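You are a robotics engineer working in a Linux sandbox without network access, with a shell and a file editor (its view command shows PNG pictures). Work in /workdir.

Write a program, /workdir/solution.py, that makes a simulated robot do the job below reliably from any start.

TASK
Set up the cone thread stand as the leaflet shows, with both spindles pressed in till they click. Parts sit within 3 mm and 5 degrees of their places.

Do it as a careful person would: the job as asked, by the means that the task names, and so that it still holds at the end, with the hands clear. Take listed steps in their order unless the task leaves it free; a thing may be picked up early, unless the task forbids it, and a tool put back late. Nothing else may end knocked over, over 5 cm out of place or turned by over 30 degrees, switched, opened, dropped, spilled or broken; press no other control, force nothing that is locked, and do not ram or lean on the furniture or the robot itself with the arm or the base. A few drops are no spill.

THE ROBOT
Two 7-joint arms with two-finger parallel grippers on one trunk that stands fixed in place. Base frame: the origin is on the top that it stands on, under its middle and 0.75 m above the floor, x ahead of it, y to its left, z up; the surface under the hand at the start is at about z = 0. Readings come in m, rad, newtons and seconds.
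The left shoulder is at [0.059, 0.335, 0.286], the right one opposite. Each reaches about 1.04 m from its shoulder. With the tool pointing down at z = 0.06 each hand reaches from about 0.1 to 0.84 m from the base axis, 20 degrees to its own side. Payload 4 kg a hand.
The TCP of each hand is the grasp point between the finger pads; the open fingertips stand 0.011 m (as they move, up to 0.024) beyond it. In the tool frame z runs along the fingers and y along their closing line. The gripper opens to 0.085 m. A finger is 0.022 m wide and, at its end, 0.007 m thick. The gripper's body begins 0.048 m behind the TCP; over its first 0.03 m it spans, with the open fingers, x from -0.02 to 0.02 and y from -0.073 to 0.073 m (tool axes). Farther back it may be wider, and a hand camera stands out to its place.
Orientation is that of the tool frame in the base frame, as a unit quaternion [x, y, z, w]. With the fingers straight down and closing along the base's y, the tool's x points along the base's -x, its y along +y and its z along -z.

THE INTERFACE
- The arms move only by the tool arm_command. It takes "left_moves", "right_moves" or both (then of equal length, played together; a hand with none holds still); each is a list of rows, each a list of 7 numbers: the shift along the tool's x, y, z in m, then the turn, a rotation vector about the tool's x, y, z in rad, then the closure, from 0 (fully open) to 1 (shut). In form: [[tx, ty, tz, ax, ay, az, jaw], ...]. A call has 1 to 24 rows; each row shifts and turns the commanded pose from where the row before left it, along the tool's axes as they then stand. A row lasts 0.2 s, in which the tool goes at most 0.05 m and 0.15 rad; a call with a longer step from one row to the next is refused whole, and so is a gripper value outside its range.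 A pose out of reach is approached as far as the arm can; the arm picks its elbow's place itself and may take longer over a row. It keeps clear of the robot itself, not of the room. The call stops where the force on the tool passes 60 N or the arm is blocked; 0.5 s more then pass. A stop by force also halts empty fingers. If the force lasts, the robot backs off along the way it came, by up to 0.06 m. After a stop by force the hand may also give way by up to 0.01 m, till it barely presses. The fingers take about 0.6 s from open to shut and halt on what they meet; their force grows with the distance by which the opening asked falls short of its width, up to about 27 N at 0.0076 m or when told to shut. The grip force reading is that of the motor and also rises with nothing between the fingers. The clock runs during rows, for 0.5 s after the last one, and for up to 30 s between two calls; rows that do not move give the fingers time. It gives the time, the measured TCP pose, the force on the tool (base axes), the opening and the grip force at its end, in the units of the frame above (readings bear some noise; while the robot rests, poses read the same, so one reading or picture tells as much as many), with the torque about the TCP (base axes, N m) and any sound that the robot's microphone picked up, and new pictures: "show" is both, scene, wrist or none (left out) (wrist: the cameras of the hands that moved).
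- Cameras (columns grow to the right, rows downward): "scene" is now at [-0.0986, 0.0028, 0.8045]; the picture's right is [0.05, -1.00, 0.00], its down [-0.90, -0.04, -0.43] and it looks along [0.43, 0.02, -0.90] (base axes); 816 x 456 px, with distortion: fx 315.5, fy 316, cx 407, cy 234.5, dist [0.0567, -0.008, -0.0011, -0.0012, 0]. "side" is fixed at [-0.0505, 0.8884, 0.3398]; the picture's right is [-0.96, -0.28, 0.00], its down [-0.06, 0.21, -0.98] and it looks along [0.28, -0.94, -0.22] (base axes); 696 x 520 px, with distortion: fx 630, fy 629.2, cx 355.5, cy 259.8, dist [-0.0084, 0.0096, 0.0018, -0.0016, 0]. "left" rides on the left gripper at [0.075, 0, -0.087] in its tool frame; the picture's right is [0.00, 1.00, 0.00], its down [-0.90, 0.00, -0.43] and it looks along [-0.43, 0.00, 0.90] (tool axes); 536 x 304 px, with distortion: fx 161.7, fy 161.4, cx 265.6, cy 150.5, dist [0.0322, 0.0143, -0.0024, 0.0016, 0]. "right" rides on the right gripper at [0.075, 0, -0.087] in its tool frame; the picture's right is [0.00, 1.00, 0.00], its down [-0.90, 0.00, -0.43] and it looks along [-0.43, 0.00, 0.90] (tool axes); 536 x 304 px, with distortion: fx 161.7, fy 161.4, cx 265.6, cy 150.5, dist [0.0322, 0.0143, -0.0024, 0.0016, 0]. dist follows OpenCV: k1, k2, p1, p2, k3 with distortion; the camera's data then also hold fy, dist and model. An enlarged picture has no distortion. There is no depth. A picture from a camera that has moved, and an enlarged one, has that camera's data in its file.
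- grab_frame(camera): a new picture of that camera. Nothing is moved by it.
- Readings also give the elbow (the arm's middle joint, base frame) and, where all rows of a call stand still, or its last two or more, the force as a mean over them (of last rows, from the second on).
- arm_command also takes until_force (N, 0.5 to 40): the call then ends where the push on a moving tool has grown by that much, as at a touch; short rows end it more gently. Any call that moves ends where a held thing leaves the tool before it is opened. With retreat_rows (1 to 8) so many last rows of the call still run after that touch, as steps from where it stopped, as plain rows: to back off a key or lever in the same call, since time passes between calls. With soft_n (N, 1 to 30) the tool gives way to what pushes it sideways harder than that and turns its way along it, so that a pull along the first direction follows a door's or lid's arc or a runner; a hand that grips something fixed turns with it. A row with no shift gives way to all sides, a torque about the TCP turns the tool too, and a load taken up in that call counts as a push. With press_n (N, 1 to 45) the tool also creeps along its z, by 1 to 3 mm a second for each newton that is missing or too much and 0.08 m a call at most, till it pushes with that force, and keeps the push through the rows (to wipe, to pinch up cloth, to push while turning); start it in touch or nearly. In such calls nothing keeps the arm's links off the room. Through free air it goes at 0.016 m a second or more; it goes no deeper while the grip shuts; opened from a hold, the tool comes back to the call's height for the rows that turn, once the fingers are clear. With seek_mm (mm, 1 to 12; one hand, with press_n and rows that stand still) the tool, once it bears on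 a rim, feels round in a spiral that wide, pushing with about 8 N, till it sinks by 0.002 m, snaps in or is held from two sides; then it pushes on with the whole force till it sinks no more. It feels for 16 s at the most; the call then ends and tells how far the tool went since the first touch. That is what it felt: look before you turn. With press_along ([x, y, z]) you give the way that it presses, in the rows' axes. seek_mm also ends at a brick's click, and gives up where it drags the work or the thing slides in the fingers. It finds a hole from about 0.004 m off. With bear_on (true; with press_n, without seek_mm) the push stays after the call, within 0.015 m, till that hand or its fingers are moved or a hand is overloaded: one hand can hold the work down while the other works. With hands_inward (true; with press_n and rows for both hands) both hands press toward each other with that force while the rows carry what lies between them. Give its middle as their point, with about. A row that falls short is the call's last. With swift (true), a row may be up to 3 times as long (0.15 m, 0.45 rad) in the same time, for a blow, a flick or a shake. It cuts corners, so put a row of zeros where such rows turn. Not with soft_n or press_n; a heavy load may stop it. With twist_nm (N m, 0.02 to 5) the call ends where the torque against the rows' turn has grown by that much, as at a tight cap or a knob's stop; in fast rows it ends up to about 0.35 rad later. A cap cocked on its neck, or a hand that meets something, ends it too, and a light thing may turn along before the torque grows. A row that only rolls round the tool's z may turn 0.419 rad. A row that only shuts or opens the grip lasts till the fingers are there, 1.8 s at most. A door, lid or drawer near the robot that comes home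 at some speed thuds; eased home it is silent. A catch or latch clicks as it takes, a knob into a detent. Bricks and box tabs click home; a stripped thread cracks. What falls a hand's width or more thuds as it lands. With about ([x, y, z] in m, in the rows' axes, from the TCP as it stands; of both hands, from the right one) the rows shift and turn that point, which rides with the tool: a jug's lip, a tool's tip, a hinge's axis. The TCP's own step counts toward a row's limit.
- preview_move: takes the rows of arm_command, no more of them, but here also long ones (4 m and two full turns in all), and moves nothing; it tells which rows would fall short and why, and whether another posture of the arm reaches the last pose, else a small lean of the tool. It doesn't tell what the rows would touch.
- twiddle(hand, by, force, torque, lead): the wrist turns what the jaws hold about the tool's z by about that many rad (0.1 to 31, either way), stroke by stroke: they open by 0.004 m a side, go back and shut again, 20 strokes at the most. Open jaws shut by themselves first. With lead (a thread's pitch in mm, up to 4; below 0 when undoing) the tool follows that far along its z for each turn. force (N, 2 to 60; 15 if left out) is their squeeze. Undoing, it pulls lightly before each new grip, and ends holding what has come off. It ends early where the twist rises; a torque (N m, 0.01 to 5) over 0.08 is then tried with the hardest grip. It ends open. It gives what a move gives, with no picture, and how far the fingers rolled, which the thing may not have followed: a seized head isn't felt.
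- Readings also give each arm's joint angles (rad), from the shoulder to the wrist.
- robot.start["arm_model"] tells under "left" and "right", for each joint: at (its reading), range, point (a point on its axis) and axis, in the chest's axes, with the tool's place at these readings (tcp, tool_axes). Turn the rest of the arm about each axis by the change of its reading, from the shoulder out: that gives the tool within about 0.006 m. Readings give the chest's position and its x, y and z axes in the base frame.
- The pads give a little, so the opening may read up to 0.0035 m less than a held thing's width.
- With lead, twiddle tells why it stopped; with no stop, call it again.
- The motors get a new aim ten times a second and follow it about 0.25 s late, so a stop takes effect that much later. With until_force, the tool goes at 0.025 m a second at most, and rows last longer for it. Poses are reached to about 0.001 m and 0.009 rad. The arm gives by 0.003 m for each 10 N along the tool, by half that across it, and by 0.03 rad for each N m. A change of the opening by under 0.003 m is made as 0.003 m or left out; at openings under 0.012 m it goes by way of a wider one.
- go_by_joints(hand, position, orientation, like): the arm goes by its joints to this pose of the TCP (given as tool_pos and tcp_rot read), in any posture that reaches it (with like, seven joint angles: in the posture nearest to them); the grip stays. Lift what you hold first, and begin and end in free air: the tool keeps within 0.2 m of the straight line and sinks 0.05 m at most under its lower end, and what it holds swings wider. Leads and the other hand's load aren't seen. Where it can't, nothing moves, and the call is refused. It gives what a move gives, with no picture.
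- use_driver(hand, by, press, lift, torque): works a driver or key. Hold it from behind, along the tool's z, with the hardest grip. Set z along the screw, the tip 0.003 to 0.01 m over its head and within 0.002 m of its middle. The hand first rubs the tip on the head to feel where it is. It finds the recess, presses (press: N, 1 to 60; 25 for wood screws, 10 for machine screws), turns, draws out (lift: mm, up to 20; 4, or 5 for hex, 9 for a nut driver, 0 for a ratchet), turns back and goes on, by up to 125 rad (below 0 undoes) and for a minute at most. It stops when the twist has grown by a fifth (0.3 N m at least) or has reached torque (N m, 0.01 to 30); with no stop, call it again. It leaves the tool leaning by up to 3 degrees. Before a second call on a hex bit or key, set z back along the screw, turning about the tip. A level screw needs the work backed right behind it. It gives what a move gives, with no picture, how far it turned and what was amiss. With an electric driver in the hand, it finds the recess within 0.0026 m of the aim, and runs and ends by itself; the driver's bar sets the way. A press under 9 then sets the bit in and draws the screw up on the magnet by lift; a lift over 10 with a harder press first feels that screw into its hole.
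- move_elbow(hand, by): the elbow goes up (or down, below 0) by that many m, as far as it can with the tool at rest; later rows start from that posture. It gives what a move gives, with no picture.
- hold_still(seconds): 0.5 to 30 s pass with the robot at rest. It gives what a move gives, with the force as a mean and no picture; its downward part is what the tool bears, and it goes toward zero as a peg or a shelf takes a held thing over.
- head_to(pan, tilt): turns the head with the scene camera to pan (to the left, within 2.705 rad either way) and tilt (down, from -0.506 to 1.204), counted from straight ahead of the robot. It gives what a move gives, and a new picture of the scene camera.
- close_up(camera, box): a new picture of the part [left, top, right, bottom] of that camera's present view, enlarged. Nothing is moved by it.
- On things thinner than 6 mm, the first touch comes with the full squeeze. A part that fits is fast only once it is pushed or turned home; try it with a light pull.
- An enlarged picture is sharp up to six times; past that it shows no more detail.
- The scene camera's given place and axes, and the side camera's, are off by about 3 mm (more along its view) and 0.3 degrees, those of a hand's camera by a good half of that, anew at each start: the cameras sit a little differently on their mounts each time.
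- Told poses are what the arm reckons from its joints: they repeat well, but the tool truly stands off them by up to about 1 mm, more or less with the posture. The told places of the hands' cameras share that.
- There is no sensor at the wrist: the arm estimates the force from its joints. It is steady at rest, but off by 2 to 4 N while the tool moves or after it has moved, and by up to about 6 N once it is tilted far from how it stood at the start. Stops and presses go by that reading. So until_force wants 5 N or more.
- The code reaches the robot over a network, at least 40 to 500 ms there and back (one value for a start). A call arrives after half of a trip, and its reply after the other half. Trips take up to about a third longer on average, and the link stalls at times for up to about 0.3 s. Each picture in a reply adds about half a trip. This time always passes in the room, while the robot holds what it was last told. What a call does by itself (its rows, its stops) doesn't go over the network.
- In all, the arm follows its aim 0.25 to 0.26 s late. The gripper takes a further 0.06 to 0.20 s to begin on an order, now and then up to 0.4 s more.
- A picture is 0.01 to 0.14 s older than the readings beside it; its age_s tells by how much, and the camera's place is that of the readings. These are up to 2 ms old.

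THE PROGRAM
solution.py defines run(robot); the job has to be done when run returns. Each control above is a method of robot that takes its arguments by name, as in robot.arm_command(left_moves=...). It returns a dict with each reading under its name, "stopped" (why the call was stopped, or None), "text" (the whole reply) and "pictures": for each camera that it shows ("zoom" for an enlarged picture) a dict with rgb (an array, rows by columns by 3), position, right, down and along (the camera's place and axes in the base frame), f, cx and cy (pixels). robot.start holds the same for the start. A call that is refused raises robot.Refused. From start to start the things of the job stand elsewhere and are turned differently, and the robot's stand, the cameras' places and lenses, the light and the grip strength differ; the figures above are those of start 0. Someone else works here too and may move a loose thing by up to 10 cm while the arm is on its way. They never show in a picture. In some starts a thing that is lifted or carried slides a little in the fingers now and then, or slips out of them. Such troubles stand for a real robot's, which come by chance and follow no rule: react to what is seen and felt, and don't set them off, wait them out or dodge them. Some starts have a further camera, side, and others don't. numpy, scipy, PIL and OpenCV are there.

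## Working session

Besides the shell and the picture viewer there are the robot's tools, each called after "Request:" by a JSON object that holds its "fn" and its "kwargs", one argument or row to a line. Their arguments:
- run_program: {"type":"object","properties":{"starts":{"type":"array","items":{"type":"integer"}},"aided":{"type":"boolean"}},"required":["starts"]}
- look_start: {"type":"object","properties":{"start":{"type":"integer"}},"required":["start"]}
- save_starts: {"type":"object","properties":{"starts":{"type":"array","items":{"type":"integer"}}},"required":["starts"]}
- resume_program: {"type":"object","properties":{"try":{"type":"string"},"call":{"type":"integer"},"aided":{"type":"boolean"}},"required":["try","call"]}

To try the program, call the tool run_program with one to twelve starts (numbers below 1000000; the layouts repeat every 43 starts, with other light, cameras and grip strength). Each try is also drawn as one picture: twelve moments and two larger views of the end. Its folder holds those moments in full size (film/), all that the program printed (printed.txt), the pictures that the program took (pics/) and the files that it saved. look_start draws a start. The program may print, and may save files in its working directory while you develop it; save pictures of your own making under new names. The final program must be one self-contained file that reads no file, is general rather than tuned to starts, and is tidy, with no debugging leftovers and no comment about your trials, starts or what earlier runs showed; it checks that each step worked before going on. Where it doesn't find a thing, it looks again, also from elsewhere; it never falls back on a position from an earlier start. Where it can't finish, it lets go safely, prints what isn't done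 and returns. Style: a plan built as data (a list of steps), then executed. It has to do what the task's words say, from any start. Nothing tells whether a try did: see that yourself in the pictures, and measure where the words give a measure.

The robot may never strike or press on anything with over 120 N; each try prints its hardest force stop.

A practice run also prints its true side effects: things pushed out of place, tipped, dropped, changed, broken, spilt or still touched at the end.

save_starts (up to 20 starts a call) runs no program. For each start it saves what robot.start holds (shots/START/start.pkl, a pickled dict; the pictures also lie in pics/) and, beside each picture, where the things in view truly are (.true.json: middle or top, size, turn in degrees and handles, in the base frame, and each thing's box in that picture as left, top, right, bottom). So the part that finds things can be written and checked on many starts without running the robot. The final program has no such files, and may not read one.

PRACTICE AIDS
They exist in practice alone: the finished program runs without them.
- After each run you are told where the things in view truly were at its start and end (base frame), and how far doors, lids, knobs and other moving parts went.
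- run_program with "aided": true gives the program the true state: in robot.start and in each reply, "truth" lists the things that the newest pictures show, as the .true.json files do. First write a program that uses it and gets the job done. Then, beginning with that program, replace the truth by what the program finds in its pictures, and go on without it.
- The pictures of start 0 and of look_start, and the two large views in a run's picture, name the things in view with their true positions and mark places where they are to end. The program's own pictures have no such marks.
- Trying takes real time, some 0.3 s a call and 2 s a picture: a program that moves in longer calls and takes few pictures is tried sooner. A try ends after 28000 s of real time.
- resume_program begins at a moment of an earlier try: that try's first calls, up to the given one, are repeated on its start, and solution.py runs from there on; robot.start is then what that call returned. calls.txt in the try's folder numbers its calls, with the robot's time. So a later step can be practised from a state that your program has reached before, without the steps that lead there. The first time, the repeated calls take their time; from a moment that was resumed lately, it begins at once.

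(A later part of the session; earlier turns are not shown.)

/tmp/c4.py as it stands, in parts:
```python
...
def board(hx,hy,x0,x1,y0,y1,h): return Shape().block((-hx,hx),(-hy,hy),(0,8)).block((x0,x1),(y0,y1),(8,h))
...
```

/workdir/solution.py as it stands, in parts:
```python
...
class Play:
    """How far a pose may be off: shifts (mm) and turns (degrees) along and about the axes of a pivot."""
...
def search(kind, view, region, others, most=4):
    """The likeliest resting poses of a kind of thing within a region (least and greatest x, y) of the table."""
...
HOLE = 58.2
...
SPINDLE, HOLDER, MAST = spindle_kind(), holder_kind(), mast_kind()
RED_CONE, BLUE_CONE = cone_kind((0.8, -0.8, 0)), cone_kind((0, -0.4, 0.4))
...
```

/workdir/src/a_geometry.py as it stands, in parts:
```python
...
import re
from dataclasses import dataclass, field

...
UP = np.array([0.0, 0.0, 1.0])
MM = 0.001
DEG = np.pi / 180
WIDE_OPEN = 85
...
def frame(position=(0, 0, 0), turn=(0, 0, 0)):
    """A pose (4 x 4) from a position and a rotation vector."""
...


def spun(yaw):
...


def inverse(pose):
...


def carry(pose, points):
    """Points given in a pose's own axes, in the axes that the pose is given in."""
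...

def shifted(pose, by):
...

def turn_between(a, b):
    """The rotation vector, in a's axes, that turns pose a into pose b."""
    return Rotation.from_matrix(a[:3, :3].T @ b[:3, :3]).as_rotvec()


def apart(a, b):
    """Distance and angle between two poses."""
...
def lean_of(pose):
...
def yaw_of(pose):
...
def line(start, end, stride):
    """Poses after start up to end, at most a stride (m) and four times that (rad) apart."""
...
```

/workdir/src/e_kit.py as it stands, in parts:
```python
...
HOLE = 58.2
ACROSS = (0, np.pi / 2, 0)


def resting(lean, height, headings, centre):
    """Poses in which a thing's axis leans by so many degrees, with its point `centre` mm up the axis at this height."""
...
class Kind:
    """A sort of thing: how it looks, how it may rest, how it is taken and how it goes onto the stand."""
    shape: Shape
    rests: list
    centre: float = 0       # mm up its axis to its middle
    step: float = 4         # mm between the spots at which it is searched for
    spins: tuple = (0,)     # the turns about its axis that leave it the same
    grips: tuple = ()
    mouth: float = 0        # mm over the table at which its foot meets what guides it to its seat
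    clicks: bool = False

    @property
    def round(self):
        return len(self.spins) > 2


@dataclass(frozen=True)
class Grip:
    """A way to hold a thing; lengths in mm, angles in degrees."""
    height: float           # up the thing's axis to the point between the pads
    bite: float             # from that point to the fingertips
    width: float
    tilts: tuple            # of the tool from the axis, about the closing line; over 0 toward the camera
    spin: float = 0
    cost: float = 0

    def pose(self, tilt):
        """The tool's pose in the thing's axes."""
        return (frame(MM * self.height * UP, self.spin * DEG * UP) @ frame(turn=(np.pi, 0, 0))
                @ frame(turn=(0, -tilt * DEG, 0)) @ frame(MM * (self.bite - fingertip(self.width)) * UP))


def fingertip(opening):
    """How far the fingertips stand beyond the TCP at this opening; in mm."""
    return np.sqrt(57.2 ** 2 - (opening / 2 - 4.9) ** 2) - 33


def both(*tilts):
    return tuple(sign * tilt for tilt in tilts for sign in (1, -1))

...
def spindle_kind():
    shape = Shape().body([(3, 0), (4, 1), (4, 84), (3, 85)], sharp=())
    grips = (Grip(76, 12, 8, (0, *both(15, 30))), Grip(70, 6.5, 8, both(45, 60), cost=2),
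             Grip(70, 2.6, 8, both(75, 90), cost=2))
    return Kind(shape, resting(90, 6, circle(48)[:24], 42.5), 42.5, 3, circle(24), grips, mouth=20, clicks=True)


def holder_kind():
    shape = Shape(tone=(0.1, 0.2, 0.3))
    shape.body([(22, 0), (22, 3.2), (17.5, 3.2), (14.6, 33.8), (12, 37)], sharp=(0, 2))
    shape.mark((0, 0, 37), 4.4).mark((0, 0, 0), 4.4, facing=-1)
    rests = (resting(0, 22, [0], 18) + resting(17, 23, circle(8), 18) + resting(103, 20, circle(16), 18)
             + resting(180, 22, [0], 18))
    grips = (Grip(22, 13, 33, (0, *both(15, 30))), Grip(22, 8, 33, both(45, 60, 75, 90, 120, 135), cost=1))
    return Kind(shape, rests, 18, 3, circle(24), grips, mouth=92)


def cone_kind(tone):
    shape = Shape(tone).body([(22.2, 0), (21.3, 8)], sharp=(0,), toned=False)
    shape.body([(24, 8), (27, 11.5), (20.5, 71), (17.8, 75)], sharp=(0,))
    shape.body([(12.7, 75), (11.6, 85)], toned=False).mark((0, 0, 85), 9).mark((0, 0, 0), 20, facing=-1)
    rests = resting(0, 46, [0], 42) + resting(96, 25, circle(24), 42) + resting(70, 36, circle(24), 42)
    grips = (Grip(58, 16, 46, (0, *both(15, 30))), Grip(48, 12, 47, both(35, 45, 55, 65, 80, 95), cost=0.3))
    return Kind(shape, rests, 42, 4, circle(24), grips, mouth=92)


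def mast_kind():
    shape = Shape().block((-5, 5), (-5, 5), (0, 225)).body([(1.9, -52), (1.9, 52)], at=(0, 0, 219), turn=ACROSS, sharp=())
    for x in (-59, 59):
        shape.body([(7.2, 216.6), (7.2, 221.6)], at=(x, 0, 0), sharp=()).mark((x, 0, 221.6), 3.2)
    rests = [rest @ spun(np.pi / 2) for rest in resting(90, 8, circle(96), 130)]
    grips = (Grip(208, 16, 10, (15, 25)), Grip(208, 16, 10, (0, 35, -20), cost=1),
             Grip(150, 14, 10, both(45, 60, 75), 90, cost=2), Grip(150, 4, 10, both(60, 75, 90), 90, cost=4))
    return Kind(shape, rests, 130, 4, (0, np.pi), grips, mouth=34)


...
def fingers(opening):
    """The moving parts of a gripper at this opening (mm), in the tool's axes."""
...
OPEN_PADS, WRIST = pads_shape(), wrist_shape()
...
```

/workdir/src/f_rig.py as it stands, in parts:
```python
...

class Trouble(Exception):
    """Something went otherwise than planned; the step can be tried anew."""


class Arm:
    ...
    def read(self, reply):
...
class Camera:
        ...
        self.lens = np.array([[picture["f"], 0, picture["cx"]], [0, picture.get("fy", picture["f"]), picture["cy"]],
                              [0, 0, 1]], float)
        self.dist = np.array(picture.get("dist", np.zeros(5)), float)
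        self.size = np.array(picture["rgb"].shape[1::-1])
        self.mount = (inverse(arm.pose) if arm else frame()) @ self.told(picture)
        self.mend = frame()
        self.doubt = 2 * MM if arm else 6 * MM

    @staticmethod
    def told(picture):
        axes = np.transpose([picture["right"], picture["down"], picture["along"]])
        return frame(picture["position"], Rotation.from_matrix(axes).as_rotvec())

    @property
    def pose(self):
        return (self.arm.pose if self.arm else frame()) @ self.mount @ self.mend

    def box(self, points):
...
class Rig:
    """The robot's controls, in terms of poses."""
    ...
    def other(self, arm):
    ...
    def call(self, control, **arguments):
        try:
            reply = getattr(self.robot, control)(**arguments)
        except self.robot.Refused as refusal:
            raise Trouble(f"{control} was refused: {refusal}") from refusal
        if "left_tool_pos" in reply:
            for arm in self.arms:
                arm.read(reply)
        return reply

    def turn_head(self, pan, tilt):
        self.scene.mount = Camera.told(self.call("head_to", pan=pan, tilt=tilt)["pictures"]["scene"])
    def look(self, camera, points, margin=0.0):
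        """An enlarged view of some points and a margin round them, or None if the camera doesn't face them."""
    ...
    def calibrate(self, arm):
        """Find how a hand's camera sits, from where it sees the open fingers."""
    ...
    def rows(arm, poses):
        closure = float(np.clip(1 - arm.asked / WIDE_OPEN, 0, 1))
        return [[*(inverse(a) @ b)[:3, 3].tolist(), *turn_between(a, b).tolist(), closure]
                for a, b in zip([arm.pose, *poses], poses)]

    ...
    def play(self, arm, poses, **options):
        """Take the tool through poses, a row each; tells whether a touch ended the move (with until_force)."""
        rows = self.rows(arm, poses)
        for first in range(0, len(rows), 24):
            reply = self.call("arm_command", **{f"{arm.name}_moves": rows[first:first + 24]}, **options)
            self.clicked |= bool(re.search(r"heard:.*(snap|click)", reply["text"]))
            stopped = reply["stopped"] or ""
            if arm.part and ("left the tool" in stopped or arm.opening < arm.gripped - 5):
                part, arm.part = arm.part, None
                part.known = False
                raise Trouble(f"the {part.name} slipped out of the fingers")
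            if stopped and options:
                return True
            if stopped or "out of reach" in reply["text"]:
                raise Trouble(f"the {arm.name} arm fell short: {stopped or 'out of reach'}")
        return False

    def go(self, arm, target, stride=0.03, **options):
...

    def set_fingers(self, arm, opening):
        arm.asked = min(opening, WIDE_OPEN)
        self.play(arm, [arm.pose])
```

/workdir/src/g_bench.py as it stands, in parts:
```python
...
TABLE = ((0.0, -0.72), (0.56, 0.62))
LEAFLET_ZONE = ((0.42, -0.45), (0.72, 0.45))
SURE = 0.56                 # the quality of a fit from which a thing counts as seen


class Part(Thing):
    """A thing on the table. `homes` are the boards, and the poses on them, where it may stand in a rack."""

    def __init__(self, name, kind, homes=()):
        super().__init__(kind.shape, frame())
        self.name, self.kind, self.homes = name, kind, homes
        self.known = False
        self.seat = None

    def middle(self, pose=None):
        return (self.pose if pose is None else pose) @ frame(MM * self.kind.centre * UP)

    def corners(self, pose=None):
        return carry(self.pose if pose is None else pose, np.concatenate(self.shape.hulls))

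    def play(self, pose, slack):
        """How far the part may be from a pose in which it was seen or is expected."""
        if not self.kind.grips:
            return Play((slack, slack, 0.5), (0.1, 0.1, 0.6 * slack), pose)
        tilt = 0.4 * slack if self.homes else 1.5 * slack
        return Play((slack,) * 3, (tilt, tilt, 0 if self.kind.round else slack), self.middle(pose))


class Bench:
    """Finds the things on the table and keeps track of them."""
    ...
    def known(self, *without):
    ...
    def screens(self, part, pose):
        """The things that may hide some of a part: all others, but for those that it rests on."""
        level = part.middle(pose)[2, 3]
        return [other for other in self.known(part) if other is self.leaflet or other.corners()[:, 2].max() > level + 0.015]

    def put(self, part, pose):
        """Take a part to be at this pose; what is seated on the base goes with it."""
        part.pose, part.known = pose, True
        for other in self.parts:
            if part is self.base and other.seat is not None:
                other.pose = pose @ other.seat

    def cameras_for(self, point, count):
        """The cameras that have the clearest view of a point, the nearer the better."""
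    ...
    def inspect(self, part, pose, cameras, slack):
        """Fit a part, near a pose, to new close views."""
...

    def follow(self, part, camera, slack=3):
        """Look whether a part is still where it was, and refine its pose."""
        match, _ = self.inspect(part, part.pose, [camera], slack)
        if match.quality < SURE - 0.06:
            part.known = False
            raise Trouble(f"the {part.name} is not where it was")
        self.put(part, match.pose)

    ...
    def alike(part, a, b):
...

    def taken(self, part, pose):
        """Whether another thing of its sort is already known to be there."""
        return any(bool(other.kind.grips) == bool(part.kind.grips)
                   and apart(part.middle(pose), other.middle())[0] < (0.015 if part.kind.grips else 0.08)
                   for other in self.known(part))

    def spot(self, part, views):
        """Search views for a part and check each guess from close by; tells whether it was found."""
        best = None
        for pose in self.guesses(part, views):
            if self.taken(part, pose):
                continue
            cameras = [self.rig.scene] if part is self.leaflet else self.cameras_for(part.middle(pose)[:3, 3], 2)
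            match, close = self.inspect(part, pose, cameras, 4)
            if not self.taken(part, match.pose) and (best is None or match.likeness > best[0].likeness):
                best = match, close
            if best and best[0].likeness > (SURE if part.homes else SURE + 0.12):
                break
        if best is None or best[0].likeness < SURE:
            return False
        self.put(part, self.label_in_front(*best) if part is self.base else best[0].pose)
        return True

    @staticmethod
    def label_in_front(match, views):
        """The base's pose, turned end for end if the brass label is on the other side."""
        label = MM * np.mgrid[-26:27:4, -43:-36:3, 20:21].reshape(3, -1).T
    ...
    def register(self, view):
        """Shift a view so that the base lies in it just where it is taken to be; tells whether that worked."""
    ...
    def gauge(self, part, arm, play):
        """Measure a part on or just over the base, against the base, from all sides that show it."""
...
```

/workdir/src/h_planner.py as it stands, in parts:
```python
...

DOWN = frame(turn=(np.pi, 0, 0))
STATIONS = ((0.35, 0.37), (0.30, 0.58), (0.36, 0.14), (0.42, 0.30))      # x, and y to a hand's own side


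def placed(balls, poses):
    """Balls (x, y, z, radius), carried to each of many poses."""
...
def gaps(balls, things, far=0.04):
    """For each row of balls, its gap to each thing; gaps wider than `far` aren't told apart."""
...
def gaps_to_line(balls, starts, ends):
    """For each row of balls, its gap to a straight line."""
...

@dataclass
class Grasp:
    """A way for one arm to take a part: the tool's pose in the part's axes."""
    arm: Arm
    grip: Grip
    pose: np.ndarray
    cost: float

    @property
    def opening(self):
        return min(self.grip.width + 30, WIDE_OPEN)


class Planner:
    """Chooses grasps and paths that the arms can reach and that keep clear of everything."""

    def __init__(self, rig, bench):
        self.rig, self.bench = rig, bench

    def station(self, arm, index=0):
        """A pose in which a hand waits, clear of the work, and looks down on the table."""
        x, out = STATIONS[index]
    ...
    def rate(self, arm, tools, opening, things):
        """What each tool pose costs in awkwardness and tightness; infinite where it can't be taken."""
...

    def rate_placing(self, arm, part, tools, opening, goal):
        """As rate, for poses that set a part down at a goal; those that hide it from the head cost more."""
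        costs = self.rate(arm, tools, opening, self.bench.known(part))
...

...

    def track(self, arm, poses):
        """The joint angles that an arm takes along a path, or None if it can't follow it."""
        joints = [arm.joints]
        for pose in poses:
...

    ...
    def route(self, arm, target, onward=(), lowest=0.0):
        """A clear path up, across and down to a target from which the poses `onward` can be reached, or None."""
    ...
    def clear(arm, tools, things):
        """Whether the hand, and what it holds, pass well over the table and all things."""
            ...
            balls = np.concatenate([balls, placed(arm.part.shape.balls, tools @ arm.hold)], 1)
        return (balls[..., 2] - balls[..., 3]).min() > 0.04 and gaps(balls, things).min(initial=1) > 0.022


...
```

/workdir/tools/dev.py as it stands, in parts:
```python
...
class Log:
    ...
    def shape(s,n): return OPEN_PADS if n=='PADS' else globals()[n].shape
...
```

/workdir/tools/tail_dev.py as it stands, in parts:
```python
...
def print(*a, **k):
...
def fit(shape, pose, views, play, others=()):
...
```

```bash
cd /workdir && grep -h "left the tool" runs/*/trace.txt runs/*/printed.txt 2>/dev/null | cut -c1-420 | head -5; grep -n -A3 "left the tool" runs/012_start5/trace.txt | cut -c1-300; cat runs/012_start5/printed.txt | tail -12
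```

```text
#96 t=113 cpu=41 left 15 {} [0.3196, 0.2231, 0.1604] F [2.4, -2.8, -1.4] w 0.0 q [0.1, 0.5, -0.2, 1.9, -0.1, 1.2, -0.4] stopped in row 7 (left hand): the held thing left the tool; the commanded pose is now the  
 right 113.9 [0.3156, -0.1954, 0.3012] [0.705, 0.709, 0.003, 0.002] F [-0.9, -0.5, -0.2] w 0.0 21.8 stopped in row 5 (right hand): the held thing left the tool; the comma []
88:#96 t=113 cpu=41 left 15 {} [0.3196, 0.2231, 0.1604] F [2.4, -2.8, -1.4] w 0.0 q [0.1, 0.5, -0.2, 1.9, -0.1, 1.2, -0.4] stopped in row 7 (left hand): the held thing left the tool; the commanded pose is now the  
89-press the right spindle into the base: the spindle slipped out of the fingers
90-   fit157 spot SPINDLE ['l61', 's62'] q0.14/0.14 [0.14 0.  ] [0.79 0.  ] at [384.8 260.1  10.5] moved [-1.9 -1.9  1.9] lean 0.2
91-   fit158 spot SPINDLE ['l63', 's64'] q0.17/0.17 [0.15 0.19] [0.69 1.  ] at [378.7 310.5   6.9] moved [-0.4 -1.  -1.7] lean 1.6
done: press the left spindle into the base
press the right spindle into the base: the spindle slipped out of the fingers
press the right spindle into the base: no way to take the spindle
press the right spindle into the base: no way to take the spindle
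press the right spindle into the base: no way to take the spindle
press the right spindle into the base: no way to take the spindle
press the right spindle into the base: no way to take the spindle
press the right spindle into the base: no way to take the spindle
not done: press the right spindle into the base
```

```bash
cd /workdir && cp -r src /tmp/src_012 && python3 - <<'EOF'
import re
def sub(path, old, new):
    s=open(path).read(); assert s.count(old)==1,(path,old,s.count(old)); open(path,'w').write(s.replace(old,new))
k='src/e_kit.py'
sub(k,'''    mouth: float = 0        # mm over the table at which its foot meets what guides it to its seat
    clicks: bool = False

    @property
    def round(self):
        return len(self.spins) > 2
''','''    mouth: float = 0        # mm over the table at which its foot meets what guides it to its seat
    stances: tuple = ()     # how it may be put down on the table, the best way first
    reversible: bool = False
    clicks: bool = False

    @property
    def round(self):
        return len(self.spins) > 2

    def turned(self, pose):
        """A pose, and all those about its axis that come to the same."""
        return pose @ np.array([spun(angle) for angle in self.spins])
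''')
sub(k,'''    spin: float = 0
    cost: float = 0

    def pose(self, tilt):
        """The tool's pose in the thing's axes."""
        return (frame(MM * self.height * UP, self.spin * DEG * UP) @ frame(turn=(np.pi, 0, 0))
                @ frame(turn=(0, -tilt * DEG, 0)) @ frame(MM * (self.bite - fingertip(self.width)) * UP))
''','''    spin: float = 0
    cost: float = 0
    pinch: bool = False     # a thin thing that lies flat is held by the pads' lowest corners; the bite is theirs

    @property
    def opening(self):
        return min(self.width + (16 if self.pinch else 30), WIDE_OPEN)

    def pose(self, tilt):
        """The tool's pose in the thing's axes."""
        aside, bite = 0, self.bite
        if self.pinch:
            aside, bite = np.sign(tilt) * (11 - bite * np.cos(tilt * DEG)), bite * abs(np.sin(tilt * DEG))
        return (frame(MM * self.height * UP, self.spin * DEG * UP) @ DOWN @ frame(turn=(0, -tilt * DEG, 0))
                @ frame(MM * np.array([aside, 0, bite - fingertip(self.width)])))
''')
sub(k,'''ACROSS = (0, np.pi / 2, 0)
''','''ACROSS = (0, np.pi / 2, 0)
DOWN = frame(turn=(np.pi, 0, 0))
''')
sub(k,'''    grips = (Grip(76, 12, 8, (0, *both(15, 30))), Grip(70, 6.5, 8, both(45, 60), cost=2),
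             Grip(70, 2.6, 8, both(75, 90), cost=2))
    return Kind(shape, resting(90, 6, circle(48)[:24], 42.5), 42.5, 3, circle(24), grips, mouth=20, clicks=True)
''','''    grips = (Grip(76, 12, 8, (0, *both(15, 30))), Grip(72, 10, 8, both(45, 60), cost=1),
             Grip(68, 3, 8, both(50, 60, 70, 80, 90), cost=3, pinch=True))
    return Kind(shape, resting(90, 8, circle(48)[:24], 42.5), 42.5, 3, circle(24), grips, mouth=20,
                stances=resting(90, 4, [0], 42.5), reversible=True, clicks=True)
''')
sub(k,'''    return Kind(shape, rests, 18, 3, circle(24), grips, mouth=92)''','''    return Kind(shape, rests, 18, 3, circle(24), grips, mouth=92, stances=[frame(), *resting(103, 18, [0], 18)])''')
sub(k,'''    return Kind(shape, rests, 42, 4, circle(24), grips, mouth=92)''','''    return Kind(shape, rests, 42, 4, circle(24), grips, mouth=92, stances=[frame(), *resting(96, 23, [0], 42)])''')
sub(k,'''             Grip(150, 14, 10, both(45, 60, 75), 90, cost=2), Grip(150, 4, 10, both(60, 75, 90), 90, cost=4))
    return Kind(shape, rests, 130, 4, (0, np.pi), grips, mouth=34)''','''             Grip(150, 14, 10, both(45, 60, 75), 90, cost=2),
             Grip(145, 5, 10, both(45, 55, 65, 75, 90), 90, cost=4, pinch=True))
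    return Kind(shape, rests, 130, 4, (0, np.pi), grips, mouth=34, stances=rests[:1])''')
sub(k,"resting(90, 8, circle(96), 130)","resting(90, 9, circle(96), 130)")

p='src/h_planner.py'
sub(p,'''DOWN = frame(turn=(np.pi, 0, 0))
STATIONS = ((0.35, 0.37), (0.30, 0.58), (0.36, 0.14), (0.42, 0.30))      # x, and y to a hand's own side
''','''STATIONS = ((0.35, 0.37), (0.30, 0.58), (0.36, 0.14), (0.42, 0.30))      # x, and y to a hand's own side
STANDOFF = frame(-0.08 * UP)                                             # from a grasp, along the tool
''')
s=open(p).read()
a=s.index('@dataclass\nclass Grasp'); b=s.index('class Planner')
s=s[:a]+'''@dataclass
class Grasp:
    """A way for one arm to take a part: the pose that the part is taken to be in, and the tool's pose in its axes."""
    arm: Arm
    grip: Grip
    start: np.ndarray
    pose: np.ndarray
    cost: float

    def aim(self, pose):
        """Where the tool goes for the part at a pose; a pinch feels its way down from there."""
        return shifted(pose, 4 * MM * self.grip.pinch * UP) @ self.pose

    def hold(self, seen):
        """The part's pose in the tool's axes once the fingers have centred it, from where it was seen in them."""
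        off = seen @ self.pose
        return frame(off[:3, 3] * [1, 0, 1], turn_between(frame(), off) * [0, 1, 0]) @ inverse(self.pose)


'''+s[b:]
a=s.index('    def rate_placing'); b=s.index('    def track')
s=s[:a]+'''    def rate_placing(self, arm, goals, hold, width, things):
        """As rate, for goals at which a held part is let go; those that the hand hides from the head cost more."""
        tools = goals @ inverse(hold)
        hand = placed(np.vstack([fingers(round(width)).balls, WRIST.balls]), tools)
        hidden = gaps_to_line(hand, goals[:, :3, 3], np.tile(self.rig.scene.pose[:3, 3], (len(tools), 1)))
        return self.rate(arm, tools, width + RELEASE, things) + np.clip(1 - hidden / 0.02, 0, 1)

    def grasps(self, part, goals, ignored=None):
        """The ways to take a part so that it can be set down at one of the goals, the best first."""
        others = self.bench.known(part, ignored)
        start = part.pose
        if part.kind.round and lean_of(start) > 5 * DEG:
            start = start @ spun(np.arctan2(-start[2, 1], -start[2, 0]))
        starts = part.kind.turned(start)
        if part.kind.reversible:
            starts = np.concatenate([starts, starts @ frame(2 * MM * part.kind.centre * UP) @ DOWN])
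        found = []
        for arm, grip in itertools.product(self.rig.arms, part.kind.grips):
            for tilt in grip.tilts:
                grasp = Grasp(arm, grip, start, grip.pose(tilt), grip.cost + 1.5 * (arm.side * start[1, 3] < -0.1))
                tools = grasp.aim(starts)
                taking = self.rate(arm, tools, grip.opening, [part, *others]) + 4 * np.abs(tools[:, 2, 1])
                shut = placed(fingers(round(grip.width)).balls, tools)
                floor = np.column_stack([(shut[..., 2] - shut[..., 3]).min(1), gaps(shut, others)])
                taking[floor.min(1) < 0.5 * MM] = np.inf
                if np.isfinite(taking).any():
                    costs = taking + grasp.cost + self.rate_placing(arm, goals, inverse(grasp.pose), grip.width, others).min()
                    found += [replace(grasp, start=pose, cost=cost) for pose, cost in zip(starts, costs) if cost < np.inf]
        return sorted(found, key=lambda grasp: grasp.cost)

    def placings(self, arm, goals):
        """The goals at which an arm can set down what it holds, the best first."""
        costs = self.rate_placing(arm, goals, arm.hold, arm.gripped, self.bench.known(arm.part))
        return [goals[index] for index in np.argsort(costs) if np.isfinite(costs[index])]

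    def loose(self, part):
        """The other parts that lie about on the table, the nearest first."""
        others = [other for other in self.bench.known(part) if other.kind.grips and other.seat is None
                  and not (other.homes and lean_of(other.pose) < 0.2)]
        return sorted(others, key=lambda other: apart(other.pose, part.pose)[0])

    def on_seat(self, part, goal):
        """A loose part that takes up the room that a part needs at its goal, if there is one."""
        balls = placed(part.shape.balls, np.array([shifted(goal, height * UP) for height in (0, 0.03, 0.06)]))
        return next((other for other in self.loose(part) if gaps(balls, [other]).min() < 5 * MM), None)

    def spare_places(self, part, stance):
        """Poses in which a part could be put down in a stance, on free table between the kit's outer ends."""
        things = self.bench.known()
        sides = [thing.pose[1, 3] for thing in things if thing is not self.bench.leaflet]
        spots = np.mgrid[0.14:0.45:0.02, max(min(sides) - 0.25, -0.55):max(sides):0.02, 0:1].reshape(3, -1).T
        room = gaps(np.column_stack([spots, np.zeros(len(spots))])[:, None], things, far=0.12).min(1)
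        reach = np.min([np.abs(np.linalg.norm((spots - arm.chain.shoulder)[:, :2], axis=1) - 0.38)
                        for arm in self.rig.arms], 0)
        chosen = []
        for spot in spots[np.argsort(0.3 * reach + 0.1 * np.linalg.norm(spots - part.pose[:3, 3], axis=1) - room)]:
            if len(chosen) < 5 and all(np.linalg.norm(spot - other) > 0.1 for other in chosen):
                chosen.append(spot)
        goals = np.array([frame(spot + 2 * MM * UP, heading * UP) @ stance @ spun(spin)
                          for spot in chosen for heading in circle(12) for spin in (0, np.pi)])
        return goals[gaps(placed(part.shape.balls, goals), self.bench.known(part)).min(1) > 0.015]

'''+s[b:]
s=s.replace('''STANDOFF = frame(-0.08 * UP)                                             # from a grasp, along the tool
''','''STANDOFF = frame(-0.08 * UP)                                             # from a grasp, along the tool
RELEASE = 20                                                             # mm by which the fingers open to let go
''')
s=s.replace("min() > 0.04 and gaps(balls, things)","min() > 0.1 and gaps(balls, things)")
open(p,'w').write(s)
sub('src/a_geometry.py','from dataclasses import dataclass, field','from dataclasses import dataclass, replace')
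EOF
```

```text
(no output)
```

```bash
cd /workdir && python3 - <<'EOF'
def sub(path, old, new):
    s=open(path).read(); assert s.count(old)==1,(path,old,s.count(old)); open(path,'w').write(s.replace(old,new))
sub('src/a_geometry.py','''def turn_between(a, b):''','''def at_height(pose, height):
    return shifted(pose, (height - pose[2, 3]) * UP)


def turn_between(a, b):''')
r='src/f_rig.py'
sub(r,'''            for arm in self.arms:
                arm.read(reply)
        return reply
''','''            for arm in self.arms:
                arm.read(reply)
        self.clicked |= bool(re.search(r"heard:.*(snap|click)", reply["text"]))
        return reply
''')
sub(r,'''            self.clicked |= bool(re.search(r"heard:.*(snap|click)", reply["text"]))
            stopped = reply["stopped"] or ""
            if arm.part and ("left the tool" in stopped or arm.opening < arm.gripped - 5):
                part, arm.part = arm.part, None
                part.known = False
                raise Trouble(f"the {part.name} slipped out of the fingers")
''','''            stopped = reply["stopped"] or ""
            if arm.part and ("left the tool" in stopped or arm.opening < arm.asked + 2):
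                part, arm.part = arm.part, None
                part.known = False
                self.set_fingers(arm, arm.gripped + RELEASE)
                raise Trouble(f"the {part.name} slipped out of the fingers")
''')
sub(r,'''        arm.asked = min(opening, WIDE_OPEN)
''','''        arm.asked = float(np.clip(opening, 0, WIDE_OPEN))
''')
sub(r,'''        closure = float(np.clip(1 - arm.asked / WIDE_OPEN, 0, 1))
        return [[*(inverse(a) @ b)[:3, 3].tolist(), *turn_between(a, b).tolist(), closure]''','''        return [[*(inverse(a) @ b)[:3, 3].tolist(), *turn_between(a, b).tolist(), 1 - arm.asked / WIDE_OPEN]''')
sub('src/h_planner.py','''RELEASE = 20                                                             # mm by which the fingers open to let go
''','')
sub(r,'''class Trouble(Exception):''','''RELEASE = 20                # mm by which the fingers open to let go
TOUCH = 7                   # N


class Trouble(Exception):''')
sub(r,'''    def set_fingers(self, arm, opening):''','''    def feel(self, arm, target, stride, force=TOUCH):
        """Go toward a target till something is touched; tells whether it was."""
        return self.go(arm, target, stride, until_force=force)

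    def seek(self, arm):
        """Feel round for the hole on whose rim the held part stands."""
        self.play(arm, [arm.pose] * 2, press_n=8, seek_mm=4, press_along=(-UP @ arm.pose[:3, :3]).tolist())

    def set_fingers(self, arm, opening):''')

b='src/g_bench.py'
sub(b,'''SURE = 0.56                 # the quality of a fit from which a thing counts as seen
''','''SURE = 0.56                 # the quality of a fit from which a thing counts as found
FAINT = 0.45                # and from which it counts as seen where it is expected
''')
sub(b,'''    """A thing on the table. `homes` are the boards, and the poses on them, where it may stand in a rack."""

    def __init__(self, name, kind, homes=()):
        super().__init__(kind.shape, frame())
        self.name, self.kind, self.homes = name, kind, homes
        self.known = False
        self.seat = None
''','''    """A thing on the table. `homes` are the things, and the poses on them, where it is looked for first."""

    def __init__(self, name, kind, homes=()):
        super().__init__(kind.shape, frame())
        self.name, self.kind, self.homes = name, kind, homes
        self.seen = False       # ever
        self.known = False      # to be at its pose now
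        self.seat = None        # its pose on the base, once it sits there

    @property
    def racked(self):
        return self.kind in (SPINDLE, MAST) and lean_of(self.pose) < 0.2
''')
sub(b,'''        tilt = 0.4 * slack if self.homes else 1.5 * slack
''','''        tilt = (0.4 if self.kind in (SPINDLE, MAST) and lean_of(pose) < 0.2 else 1.5) * slack
''')
sub('src/h_planner.py','''        others = [other for other in self.bench.known(part) if other.kind.grips and other.seat is None
                  and not (other.homes and lean_of(other.pose) < 0.2)]
''','''        others = [other for other in self.bench.known(part) if other.kind.grips and other.seat is None and not other.racked]
''')
sub(b,'''        level = part.middle(pose)[2, 3]
        return [other for other in self.known(part) if other is self.leaflet or other.corners()[:, 2].max() > level + 0.015]
''','''        level = part.middle(pose)[2, 3] + 0.015
        return [other for other in self.known(part) if other.corners()[:, 2].max() > level
                and (other.seat is None or self.base.known)]
''')
sub(b,'''        part.pose, part.known = pose, True
''','''        part.pose, part.known, part.seen = pose, True, True
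''')
s=open(b).read()
a=s.index('    def follow('); e=s.index('    @staticmethod\n    def alike')
s=s[:a]+'''    def follow(self, part, cameras, slack):
        """Look whether a part is still where it was, and refine its pose."""
        match, _ = self.inspect(part, part.pose, cameras, slack)
        if match.quality < FAINT:
            part.known = False
            raise Trouble(f"the {part.name} is not where it was")
        self.put(part, match.pose)

    def look_down(self, zones):
        """Views of zones of the table, each given as a camera, a middle (x, y) and half a width."""
        views = [self.rig.look(camera, [[x + half, y, 0], [x - half, y, 0], [x, y + half, 0], [x, y - half, 0]])
                 for camera, (x, y), half in zones]
        return [view for view in views if view]

    def overview(self):
        """Views of the whole table from the head, and of what lies under each hand."""
        return self.look_down([(self.rig.scene, (0.27, y), 0.29) for y in (-0.38, 0.22)]
                              + [(camera, arm.pose[:2, 3] * [0.8, 1], 0.24) for arm, camera in self.rig.cameras.items()])

    def around(self, point):
        return self.look_down([(camera, point[:2], 0.16) for camera in self.cameras_for(point, 2)])

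    def guesses(self, part, views):
        """Poses at which a part may be, the likeliest first; those in a home come before all others."""
        yield from (thing.pose @ place for thing, place in part.homes if thing.known)
        ranked = []
        region = LEAFLET_ZONE if part is self.leaflet else TABLE
        masks = [other for other in self.known(part) if other.kind.grips and (other.seat is None or self.base.known)
                 or other is self.leaflet]
        for view in views:
            for pose, score in search(part.kind, view, region, masks):
                match = fit(part.shape, pose, [view], part.play(pose, 4), self.screens(part, pose))
                ranked.append((self.merit(part, match, [view]) + score, match.pose))
        tried = []
        for merit, pose in sorted(ranked, key=lambda guess: -guess[0]):
            if merit > 0.75 and len(tried) < 4 and all(not self.alike(part, pose, other) for other in tried):
                tried.append(pose)
                yield pose

    def merit(self, part, match, views):
        """How well a match looks like the part. A lying rod must end where it should, unlike the edge of a board."""
        if part.kind is not SPINDLE or lean_of(match.pose) < 0.2:
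            return match.likeness
        beyond = [match.pose @ frame(side * 2 * MM * part.kind.centre * UP) for side in (-1, 1)]
        runs_on = max(fit(part.shape, pose, views, Play((0.3,) * 3, (0.2,) * 3, pose)).likeness for pose in beyond)
        return match.likeness - max(runs_on - 0.4, 0)

'''+s[e:]
a=s.index('    def taken('); e=s.index('    @staticmethod\n    def label_in_front')
s=s[:a]+'''    def taken(self, part, pose):
        """Whether another thing of its sort is already known to be there."""
        return any(bool(other.kind.grips) == bool(part.kind.grips) and (other.seat is None or other.kind is part.kind)
                   and apart(part.middle(pose), other.middle())[0] < (0.015 if part.kind.grips else 0.08)
                   for other in self.known(part))

    def spot(self, part, views):
        """Search views for a part and check each guess from close by; tells whether it was found."""
        best, found = SURE, None
        for pose in self.guesses(part, views):
            if self.taken(part, pose):
                continue
            cameras = [self.rig.scene] if part is self.leaflet else self.cameras_for(part.middle(pose)[:3, 3], 2)
            match, close = self.inspect(part, pose, cameras, 4)
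            merit = self.merit(part, match, close)
            if merit > best and not self.taken(part, match.pose):
                best, found = merit, (match, close)
            if found and (best > SURE + 0.08 or part.kind in (SPINDLE, MAST) and lean_of(found[0].pose) < 0.2):
                break
        if found:
            self.put(part, self.label_in_front(*found) if part is self.base else found[0].pose)
        if found and part is self.base:
            self.register(self.rig.look(self.rig.scene, part.corners(), 0.02))
        return bool(found)

'''+s[e:]
open(b,'w').write(s)
EOF
cat > src/i_job.py <<'EOF'


# ---------------------------------------------------------------- the job

@dataclass
class Step:
    """One step of the leaflet: a part, and its seat in mm along the base (label in front) and over the table."""
    text: str
    kind: Kind
    along: float
    height: float

    @property
    def seat(self):
        return frame(MM * np.array([self.along, 0, self.height]))


PLAN = [
    Step("press the left spindle into the base", SPINDLE, -HOLE, 7),
    Step("press the right spindle into the base", SPINDLE, HOLE, 7),
    Step("slide a holder onto the left spindle", HOLDER, -HOLE, 20),
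    Step("slide a holder onto the right spindle", HOLDER, HOLE, 20),
    Step("set the red cone on the left holder", RED_CONE, -HOLE, 24),
    Step("set the blue cone on the right holder", BLUE_CONE, HOLE, 24),
    Step("stand the mast in its socket, eyes over the cones", MAST, 0, 8),
]
TRIES = 10


class Job:
    """Carries out the steps of the plan."""

    def __init__(self, robot):
        self.rig = Rig(robot)
        self.bench = Bench(self.rig)
        self.planner = Planner(self.rig, self.bench)

    # moving about

    def travel(self, arm, target, onward=(), lowest=0.0):
        path = self.planner.route(arm, target, onward, lowest)
        if path:
            self.rig.play(arm, path)
        return bool(path)

    def park(self, arm, index=0):
        station = self.planner.station(arm, index)
        lowest = 0.16 if self.bench.leaflet.known else 0.31
        if apart(arm.pose, station)[0] > 0.02 and not self.travel(arm, station, lowest=lowest):
            raise Trouble(f"no way for the {arm.name} hand to its station")
        if not arm.part and arm.asked < WIDE_OPEN:
            self.rig.set_fingers(arm, WIDE_OPEN)

    def park_both(self, index=0):
        for arm in sorted(self.rig.arms, key=lambda arm: arm.pose[2, 3]):
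            self.park(arm, index)

    def back_off(self, arm):
        self.rig.go(arm, arm.pose @ STANDOFF, 0.02)

    def trim(self, arm, point, aim):
        """Make up for what the arm stays off: bring a point, given in the tool's axes, to its aim."""
        for _ in range(4):
            off = aim - carry(arm.pose, point)
            if np.linalg.norm(off) < 0.4 * MM or self.rig.feel(arm, shifted(arm.pose, 0.75 * off), 0.003):
                break

    # finding things

    def survey(self):
        self.park_both()
        for arm in self.rig.arms:
            self.rig.calibrate(arm)
        self.rig.turn_head(-0.15, 1.12)
        wide = self.rig.look(self.rig.scene, [[0.45, -0.5, 0], [0.45, 0.45, 0], [0.7, 0, 0.3]])
        self.bench.spot(self.bench.leaflet, [wide])
        self.find(self.bench.parts)

    def find(self, parts):
        """Look for those parts that aren't known: round where they were last, then from one station after another."""
        for part in parts:
            if part.seen and not part.known:
                self.find_near(part, part.middle()[:3, 3] * [1, 1, 0])
        for index in range(len(STATIONS)):
            lost = [part for part in parts if not part.known]
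            if lost:
                self.park_both(index)
                views = self.bench.overview()
                for part in lost:
                    self.bench.spot(part, views)

    def find_near(self, part, point):
        self.park_both()
        if self.bench.spot(part, self.bench.around(point)):
            return
        arm = max(self.rig.arms, key=lambda arm: (not arm.part, arm.side * point[1]))
        if self.travel(arm, frame((max(point[0], 0.25) + 0.05, point[1], 0.26)) @ DOWN):
            self.bench.spot(part, self.bench.around(point))

    # handling parts

    def take(self, part, grasps):
        """Pick a part up by the first grasp that can be reached; gives the arm that holds it, or None."""
        for grasp in grasps[:16]:
            arm, target = grasp.arm, grasp.aim(grasp.start)
            self.park(self.rig.other(arm))
            if abs(arm.asked - grasp.grip.opening) > 3:
                self.rig.set_fingers(arm, grasp.grip.opening)
            onward = line(target @ STANDOFF, target, 0.015) + line(target, shifted(target, 0.06 * UP), 0.03)
            if self.travel(arm, target @ STANDOFF, onward):
                part.pose = grasp.start
                self.close_in(arm, part, grasp)
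                self.grip(arm, part, grasp)
                self.rig.go(arm, shifted(arm.pose, 0.032 * UP), 0.012)
                return arm
        return None

    def close_in(self, arm, part, grasp):
        """Bring the open fingers round a part in stages, looking at it before each."""
        own = self.rig.cameras[arm]
        second = [camera for camera in self.bench.cameras_for(part.middle()[:3, 3], 2) if camera is not own][:1]
        try:
            for cameras, slack, back in (([own, *second], 3, 0.04), ([own], 2, 0)):
                self.bench.follow(part, cameras, slack)
                target = grasp.aim(part.pose)
                self.rig.go(arm, target @ frame(carry(inverse(target), arm.pose[:3, 3]) * UP))
                if self.rig.feel(arm, target @ frame(-back * UP), 0.005):
                    raise Trouble(f"the hand met something on its way to the {part.name}")
            self.bench.follow(part, [own], 2)
        except Trouble:
            self.back_off(arm)
            raise
        off = (grasp.aim(part.pose) - arm.pose)[:3, 3] * [1, 1, 0]
        if np.linalg.norm(off) > 0.7 * MM:
            self.rig.feel(arm, shifted(arm.pose, off), 0.003)
        if grasp.grip.pinch and self.rig.feel(arm, shifted(arm.pose, -0.012 * UP), 0.001):
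            self.trim(arm, 0 * UP, arm.pose[:3, 3] + 1.3 * MM * UP)

    def grip(self, arm, part, grasp):
        width = grasp.grip.width
        self.rig.set_fingers(arm, width - 14)
        if abs(arm.opening - width) > 2 + 0.15 * width:
            opening = arm.opening
            self.let_go(arm, grasp.grip.opening)
            raise Trouble(f"the fingers closed to {opening:.0f} mm on the {part.name}")
        arm.part, arm.hold, arm.gripped = part, grasp.hold(inverse(arm.pose) @ part.pose), arm.opening

    def let_go(self, arm, opening):
        arm.part = None
        self.rig.set_fingers(arm, opening)
        self.back_off(arm)

    def bring(self, arm, goals, rise):
        """Carry the held part to some way over one of the goals; gives that goal, or None."""
        self.park(self.rig.other(arm))
        for goal in self.planner.placings(arm, goals)[:12]:
            tool = goal @ inverse(arm.hold)
            above = shifted(tool, rise * UP)
            if self.travel(arm, above, line(above, tool, 0.02) + line(tool, tool @ STANDOFF, 0.04)):
                return goal
        return None

    def put_down(self, arm):
        """Set the held part down on free table; tells whether that worked."""
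        part = arm.part
        for stance in part.kind.stances:
            if self.bring(arm, self.planner.spare_places(part, stance), 0.03) is not None:
                self.rig.feel(arm, shifted(arm.pose, -0.045 * UP), 0.002)
                self.let_go(arm, arm.gripped + RELEASE)
                return True
        return False

    def set_aside(self, part):
        """Move a part to where it is out of the way and easy to take."""
        for stance in part.kind.stances:
            arm = self.take(part, self.planner.grasps(part, self.planner.spare_places(part, stance)))
            if arm:
                return self.put_down(arm)
        return False

    def fetch(self, parts, goal):
        """Take whichever of the parts is easiest to bring to a goal, having made room for that if need be."""
        blocker = self.planner.on_seat(parts[0], goal)
        goals = parts[0].kind.turned(goal)
        if blocker is None or blocker in parts:
            choices = [(part, self.planner.grasps(part, goals)) for part in ([blocker] if blocker else parts)]
            for part, grasps in sorted(choices, key=lambda choice: choice[1][0].cost if choice[1] else np.inf):
                arm = self.take(part, grasps)
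                if arm:
                    return arm
            part, grasps = choices[0]
            helpful = (other for other in self.planner.loose(part) if self.planner.grasps(part, goals, other))
            blocker = part if grasps else next(helpful, part)
        if self.set_aside(blocker):
            raise Trouble(f"the {blocker.name} had to be moved first")
        blocker.known = any(arm.part is blocker for arm in self.rig.arms)
        raise Trouble(f"no way to move the {blocker.name}")

    # putting parts onto the stand

    def insert(self, arm, seat):
        part, base = arm.part, self.bench.base
        mouth = MM * part.kind.mouth
        goal = self.bring(arm, part.kind.turned(base.pose @ seat), mouth + 0.04 - seat[2, 3])
        if goal is None:
            self.put_down(arm)
            raise Trouble(f"no way to carry the {part.name} to its place")
        seat = inverse(base.pose) @ goal
        self.bench.follow(base, [self.rig.cameras[arm]], 3)
        goal = base.pose @ seat
        if self.rig.feel(arm, at_height(goal, mouth + 0.014) @ inverse(arm.hold), 0.005):
            self.rig.go(arm, shifted(arm.pose, 0.01 * UP))
        self.align(arm, at_height(goal, mouth + 0.003))
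        self.lower(arm, mouth, goal[2, 3])
        self.let_go(arm, arm.gripped + RELEASE)

    def align(self, arm, hover):
        """Bring the held part to a pose just over its seat, measuring it against the base."""
        part = arm.part
        for _ in range(4):
            match = self.bench.gauge(part, arm, Play((2, 0.8, 2.5), (1, 3, 1), arm.pose))
            if match.quality > FAINT:
                arm.hold, part.pose = inverse(arm.pose) @ match.pose, match.pose
            if part.kind.round:
                hover = hover @ spun(yaw_of(inverse(hover) @ part.pose))
            distance, angle = apart(hover, part.pose)
            print("  align", part.name, np.round(1000 * (hover - part.pose)[:3, 3], 2), np.round(angle / DEG, 2), np.round(match.agreed, 2), np.round(match.spread[:3] * 1000, 2))  # DEV
            if distance > 1.5 * MM or angle > 0.7 * DEG:
                self.rig.feel(arm, hover @ inverse(arm.hold), 0.004)
            self.trim(arm, arm.hold[:3, 3], hover[:3, 3])
            if distance < 2 * MM and angle < 1.5 * DEG:
                break

    def lower(self, arm, mouth, height):
        """Feed the held part in at the mouth of its seat and down to the height at which it sits."""
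        part = arm.part

        def down_to(level, stride, force=TOUCH):
            touched = self.rig.feel(arm, shifted(arm.pose, (level - part.pose[2, 3]) * UP), stride, force)
            print("  down", touched, np.round(1000 * (part.pose[:3, 3] - start), 1), round(1000 * (part.pose[2, 3] - height), 1), self.rig.clicked)  # DEV
            return touched

        start = part.pose[:3, 3].copy()  # DEV
        if down_to(mouth - 0.007, 0.0015) and part.pose[2, 3] > mouth - 0.004:
            self.rig.seek(arm)
            print("  sought", np.round(1000 * (part.pose[:3, 3] - start), 1))  # DEV
            if part.pose[2, 3] > mouth - 0.002:
                self.rig.go(arm, shifted(arm.pose, 0.02 * UP))
                raise Trouble(f"the {part.name} did not go in")
        if part.pose[2, 3] > height + 0.008:
            down_to(height + 0.005, 0.005, TOUCH + 3)
        down_to(height - 0.006, 0.0015)
        if part.kind.clicks and not self.rig.clicked:
            down_to(height - 0.006, 0.0015, 25)

    def press(self, part, goal):
        """Press a spindle home with shut fingertips."""
        tools = part.kind.turned(goal) @ Grip(2 * part.kind.centre, 0, 0, ()).pose(0)
        choices = [(cost, arm, tool) for arm in self.rig.arms
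                   for cost, tool in zip(self.planner.rate(arm, tools, 0, self.bench.known(part)), tools) if cost < np.inf]
        for _, arm, tool in sorted(choices, key=lambda choice: choice[0] + apart(choice[1].pose, choice[2])[0])[:12]:
            self.park(self.rig.other(arm))
            self.rig.set_fingers(arm, 0)
            above = shifted(tool, 0.03 * UP)
            if self.travel(arm, above, line(above, shifted(tool, 0.002 * UP), 0.01)):
                self.bench.follow(self.bench.base, [self.rig.cameras[arm]], 2)
                self.rig.feel(arm, shifted(tool, 0.006 * UP), 0.005)
                self.rig.feel(arm, shifted(tool, -0.02 * UP), 0.002, 40)
                print("  fingertips", self.rig.clicked)  # DEV
                self.back_off(arm)
                return arm
        raise Trouble(f"no way to press on the {part.name}")

    def measure(self, part, arm, seat):
        """Look where a part that should be on its seat is."""
        part.pose = self.bench.base.pose @ seat
        match = self.bench.gauge(part, arm, Play((1, 1, 3), (1, 1, 1), part.pose))
        print("  seated", np.round(1000 * (inverse(part.pose) @ match.pose)[:3, 3], 2), round(lean_of(match.pose) / DEG, 1), np.round(match.agreed, 2))  # DEV
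        part.pose, part.known = match.pose, match.quality > FAINT

    def sits(self, part, seat):
        """Whether a part is within 3 mm and 5 degrees of a seat; one that clicks may still stand on its catch."""
        off = inverse(self.bench.base.pose @ seat) @ part.pose
        askew = 0 if part.kind.round else abs(np.sin(yaw_of(off)))
        return (part.known and np.linalg.norm(off[:2, 3]) < 3 * MM and max(lean_of(off), askew) < 5 * DEG
                and abs(off[2, 3]) < (10 if part.kind.clicks else 3) * MM)

    # the steps

    def attempt(self, step):
        base = self.bench.base
        parts = [part for part in self.bench.parts if part.kind is step.kind and part.seat is None]
        for part in parts:
            part.homes = [home for home in part.homes if home[0] is not base] + [(base, step.seat)] * part.seen
        self.find([base, *parts])
        if not base.known or not any(part.known for part in parts):
            raise Trouble(f"can't find the {parts[0].name if base.known else base.name}")
        arm = next((arm for arm in self.rig.arms if arm.part), None)
        if arm and arm.part not in parts and not self.put_down(arm):
            raise Trouble(f"no place to put down the {arm.part.name}")
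        part = next((part for part in parts if self.sits(part, step.seat)), None)
        if part is None or arm and arm.part:
            arm = arm if arm and arm.part else self.fetch([part for part in parts if part.known], base.pose @ step.seat)
            part = arm.part
            self.insert(arm, step.seat)
            self.measure(part, arm, step.seat)
        if part.kind.clicks and not self.rig.clicked and self.sits(part, step.seat):
            self.press(part, base.pose @ step.seat)
        if not (self.rig.clicked if part.kind.clicks else self.sits(part, step.seat)):
            raise Trouble(f"the {part.name} is not home")
        part.seat, part.known = step.seat, True
        self.bench.put(base, base.pose)

    def do(self, step):
        """Try a step till it has worked; tells whether it did."""
        self.rig.clicked = False
        for _ in range(TRIES):
            try:
                self.attempt(step)
                return True
            except Trouble as trouble:
                print(f"{step.text}: {trouble}")
        return False

    def withdraw(self):
        """Put down whatever is held and take the hands clear."""
        for arm in self.rig.arms:
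            try:
                if arm.part and not self.put_down(arm):
                    self.rig.feel(arm, at_height(arm.pose, 0), 0.004)
                    self.let_go(arm, arm.gripped + RELEASE)
                self.park(arm)
            except Trouble as trouble:
                print(trouble)


def run(robot):
    job = Job(robot)
    steps = list(PLAN)
    try:
        job.survey()
        while steps and job.do(steps[0]):
            print("done:", steps.pop(0).text)
    except Trouble as trouble:
        print(trouble)
    job.withdraw()
    for step in steps:
        print("not done:", step.text)
EOF
cat > build.sh <<'EOF'
#!/bin/bash
# build.sh [dev] [extra tail] -> solution.py
cd /workdir
if [ "$1" = dev ]; then cat src/*.py tools/tail_dev.py $2 > solution.py; else cat src/*.py | grep -v '# DEV$' > solution.py; fi
python3 -m py_compile solution.py && wc -l solution.py
EOF
./build.sh dev
```

```text
1711 solution.py
```

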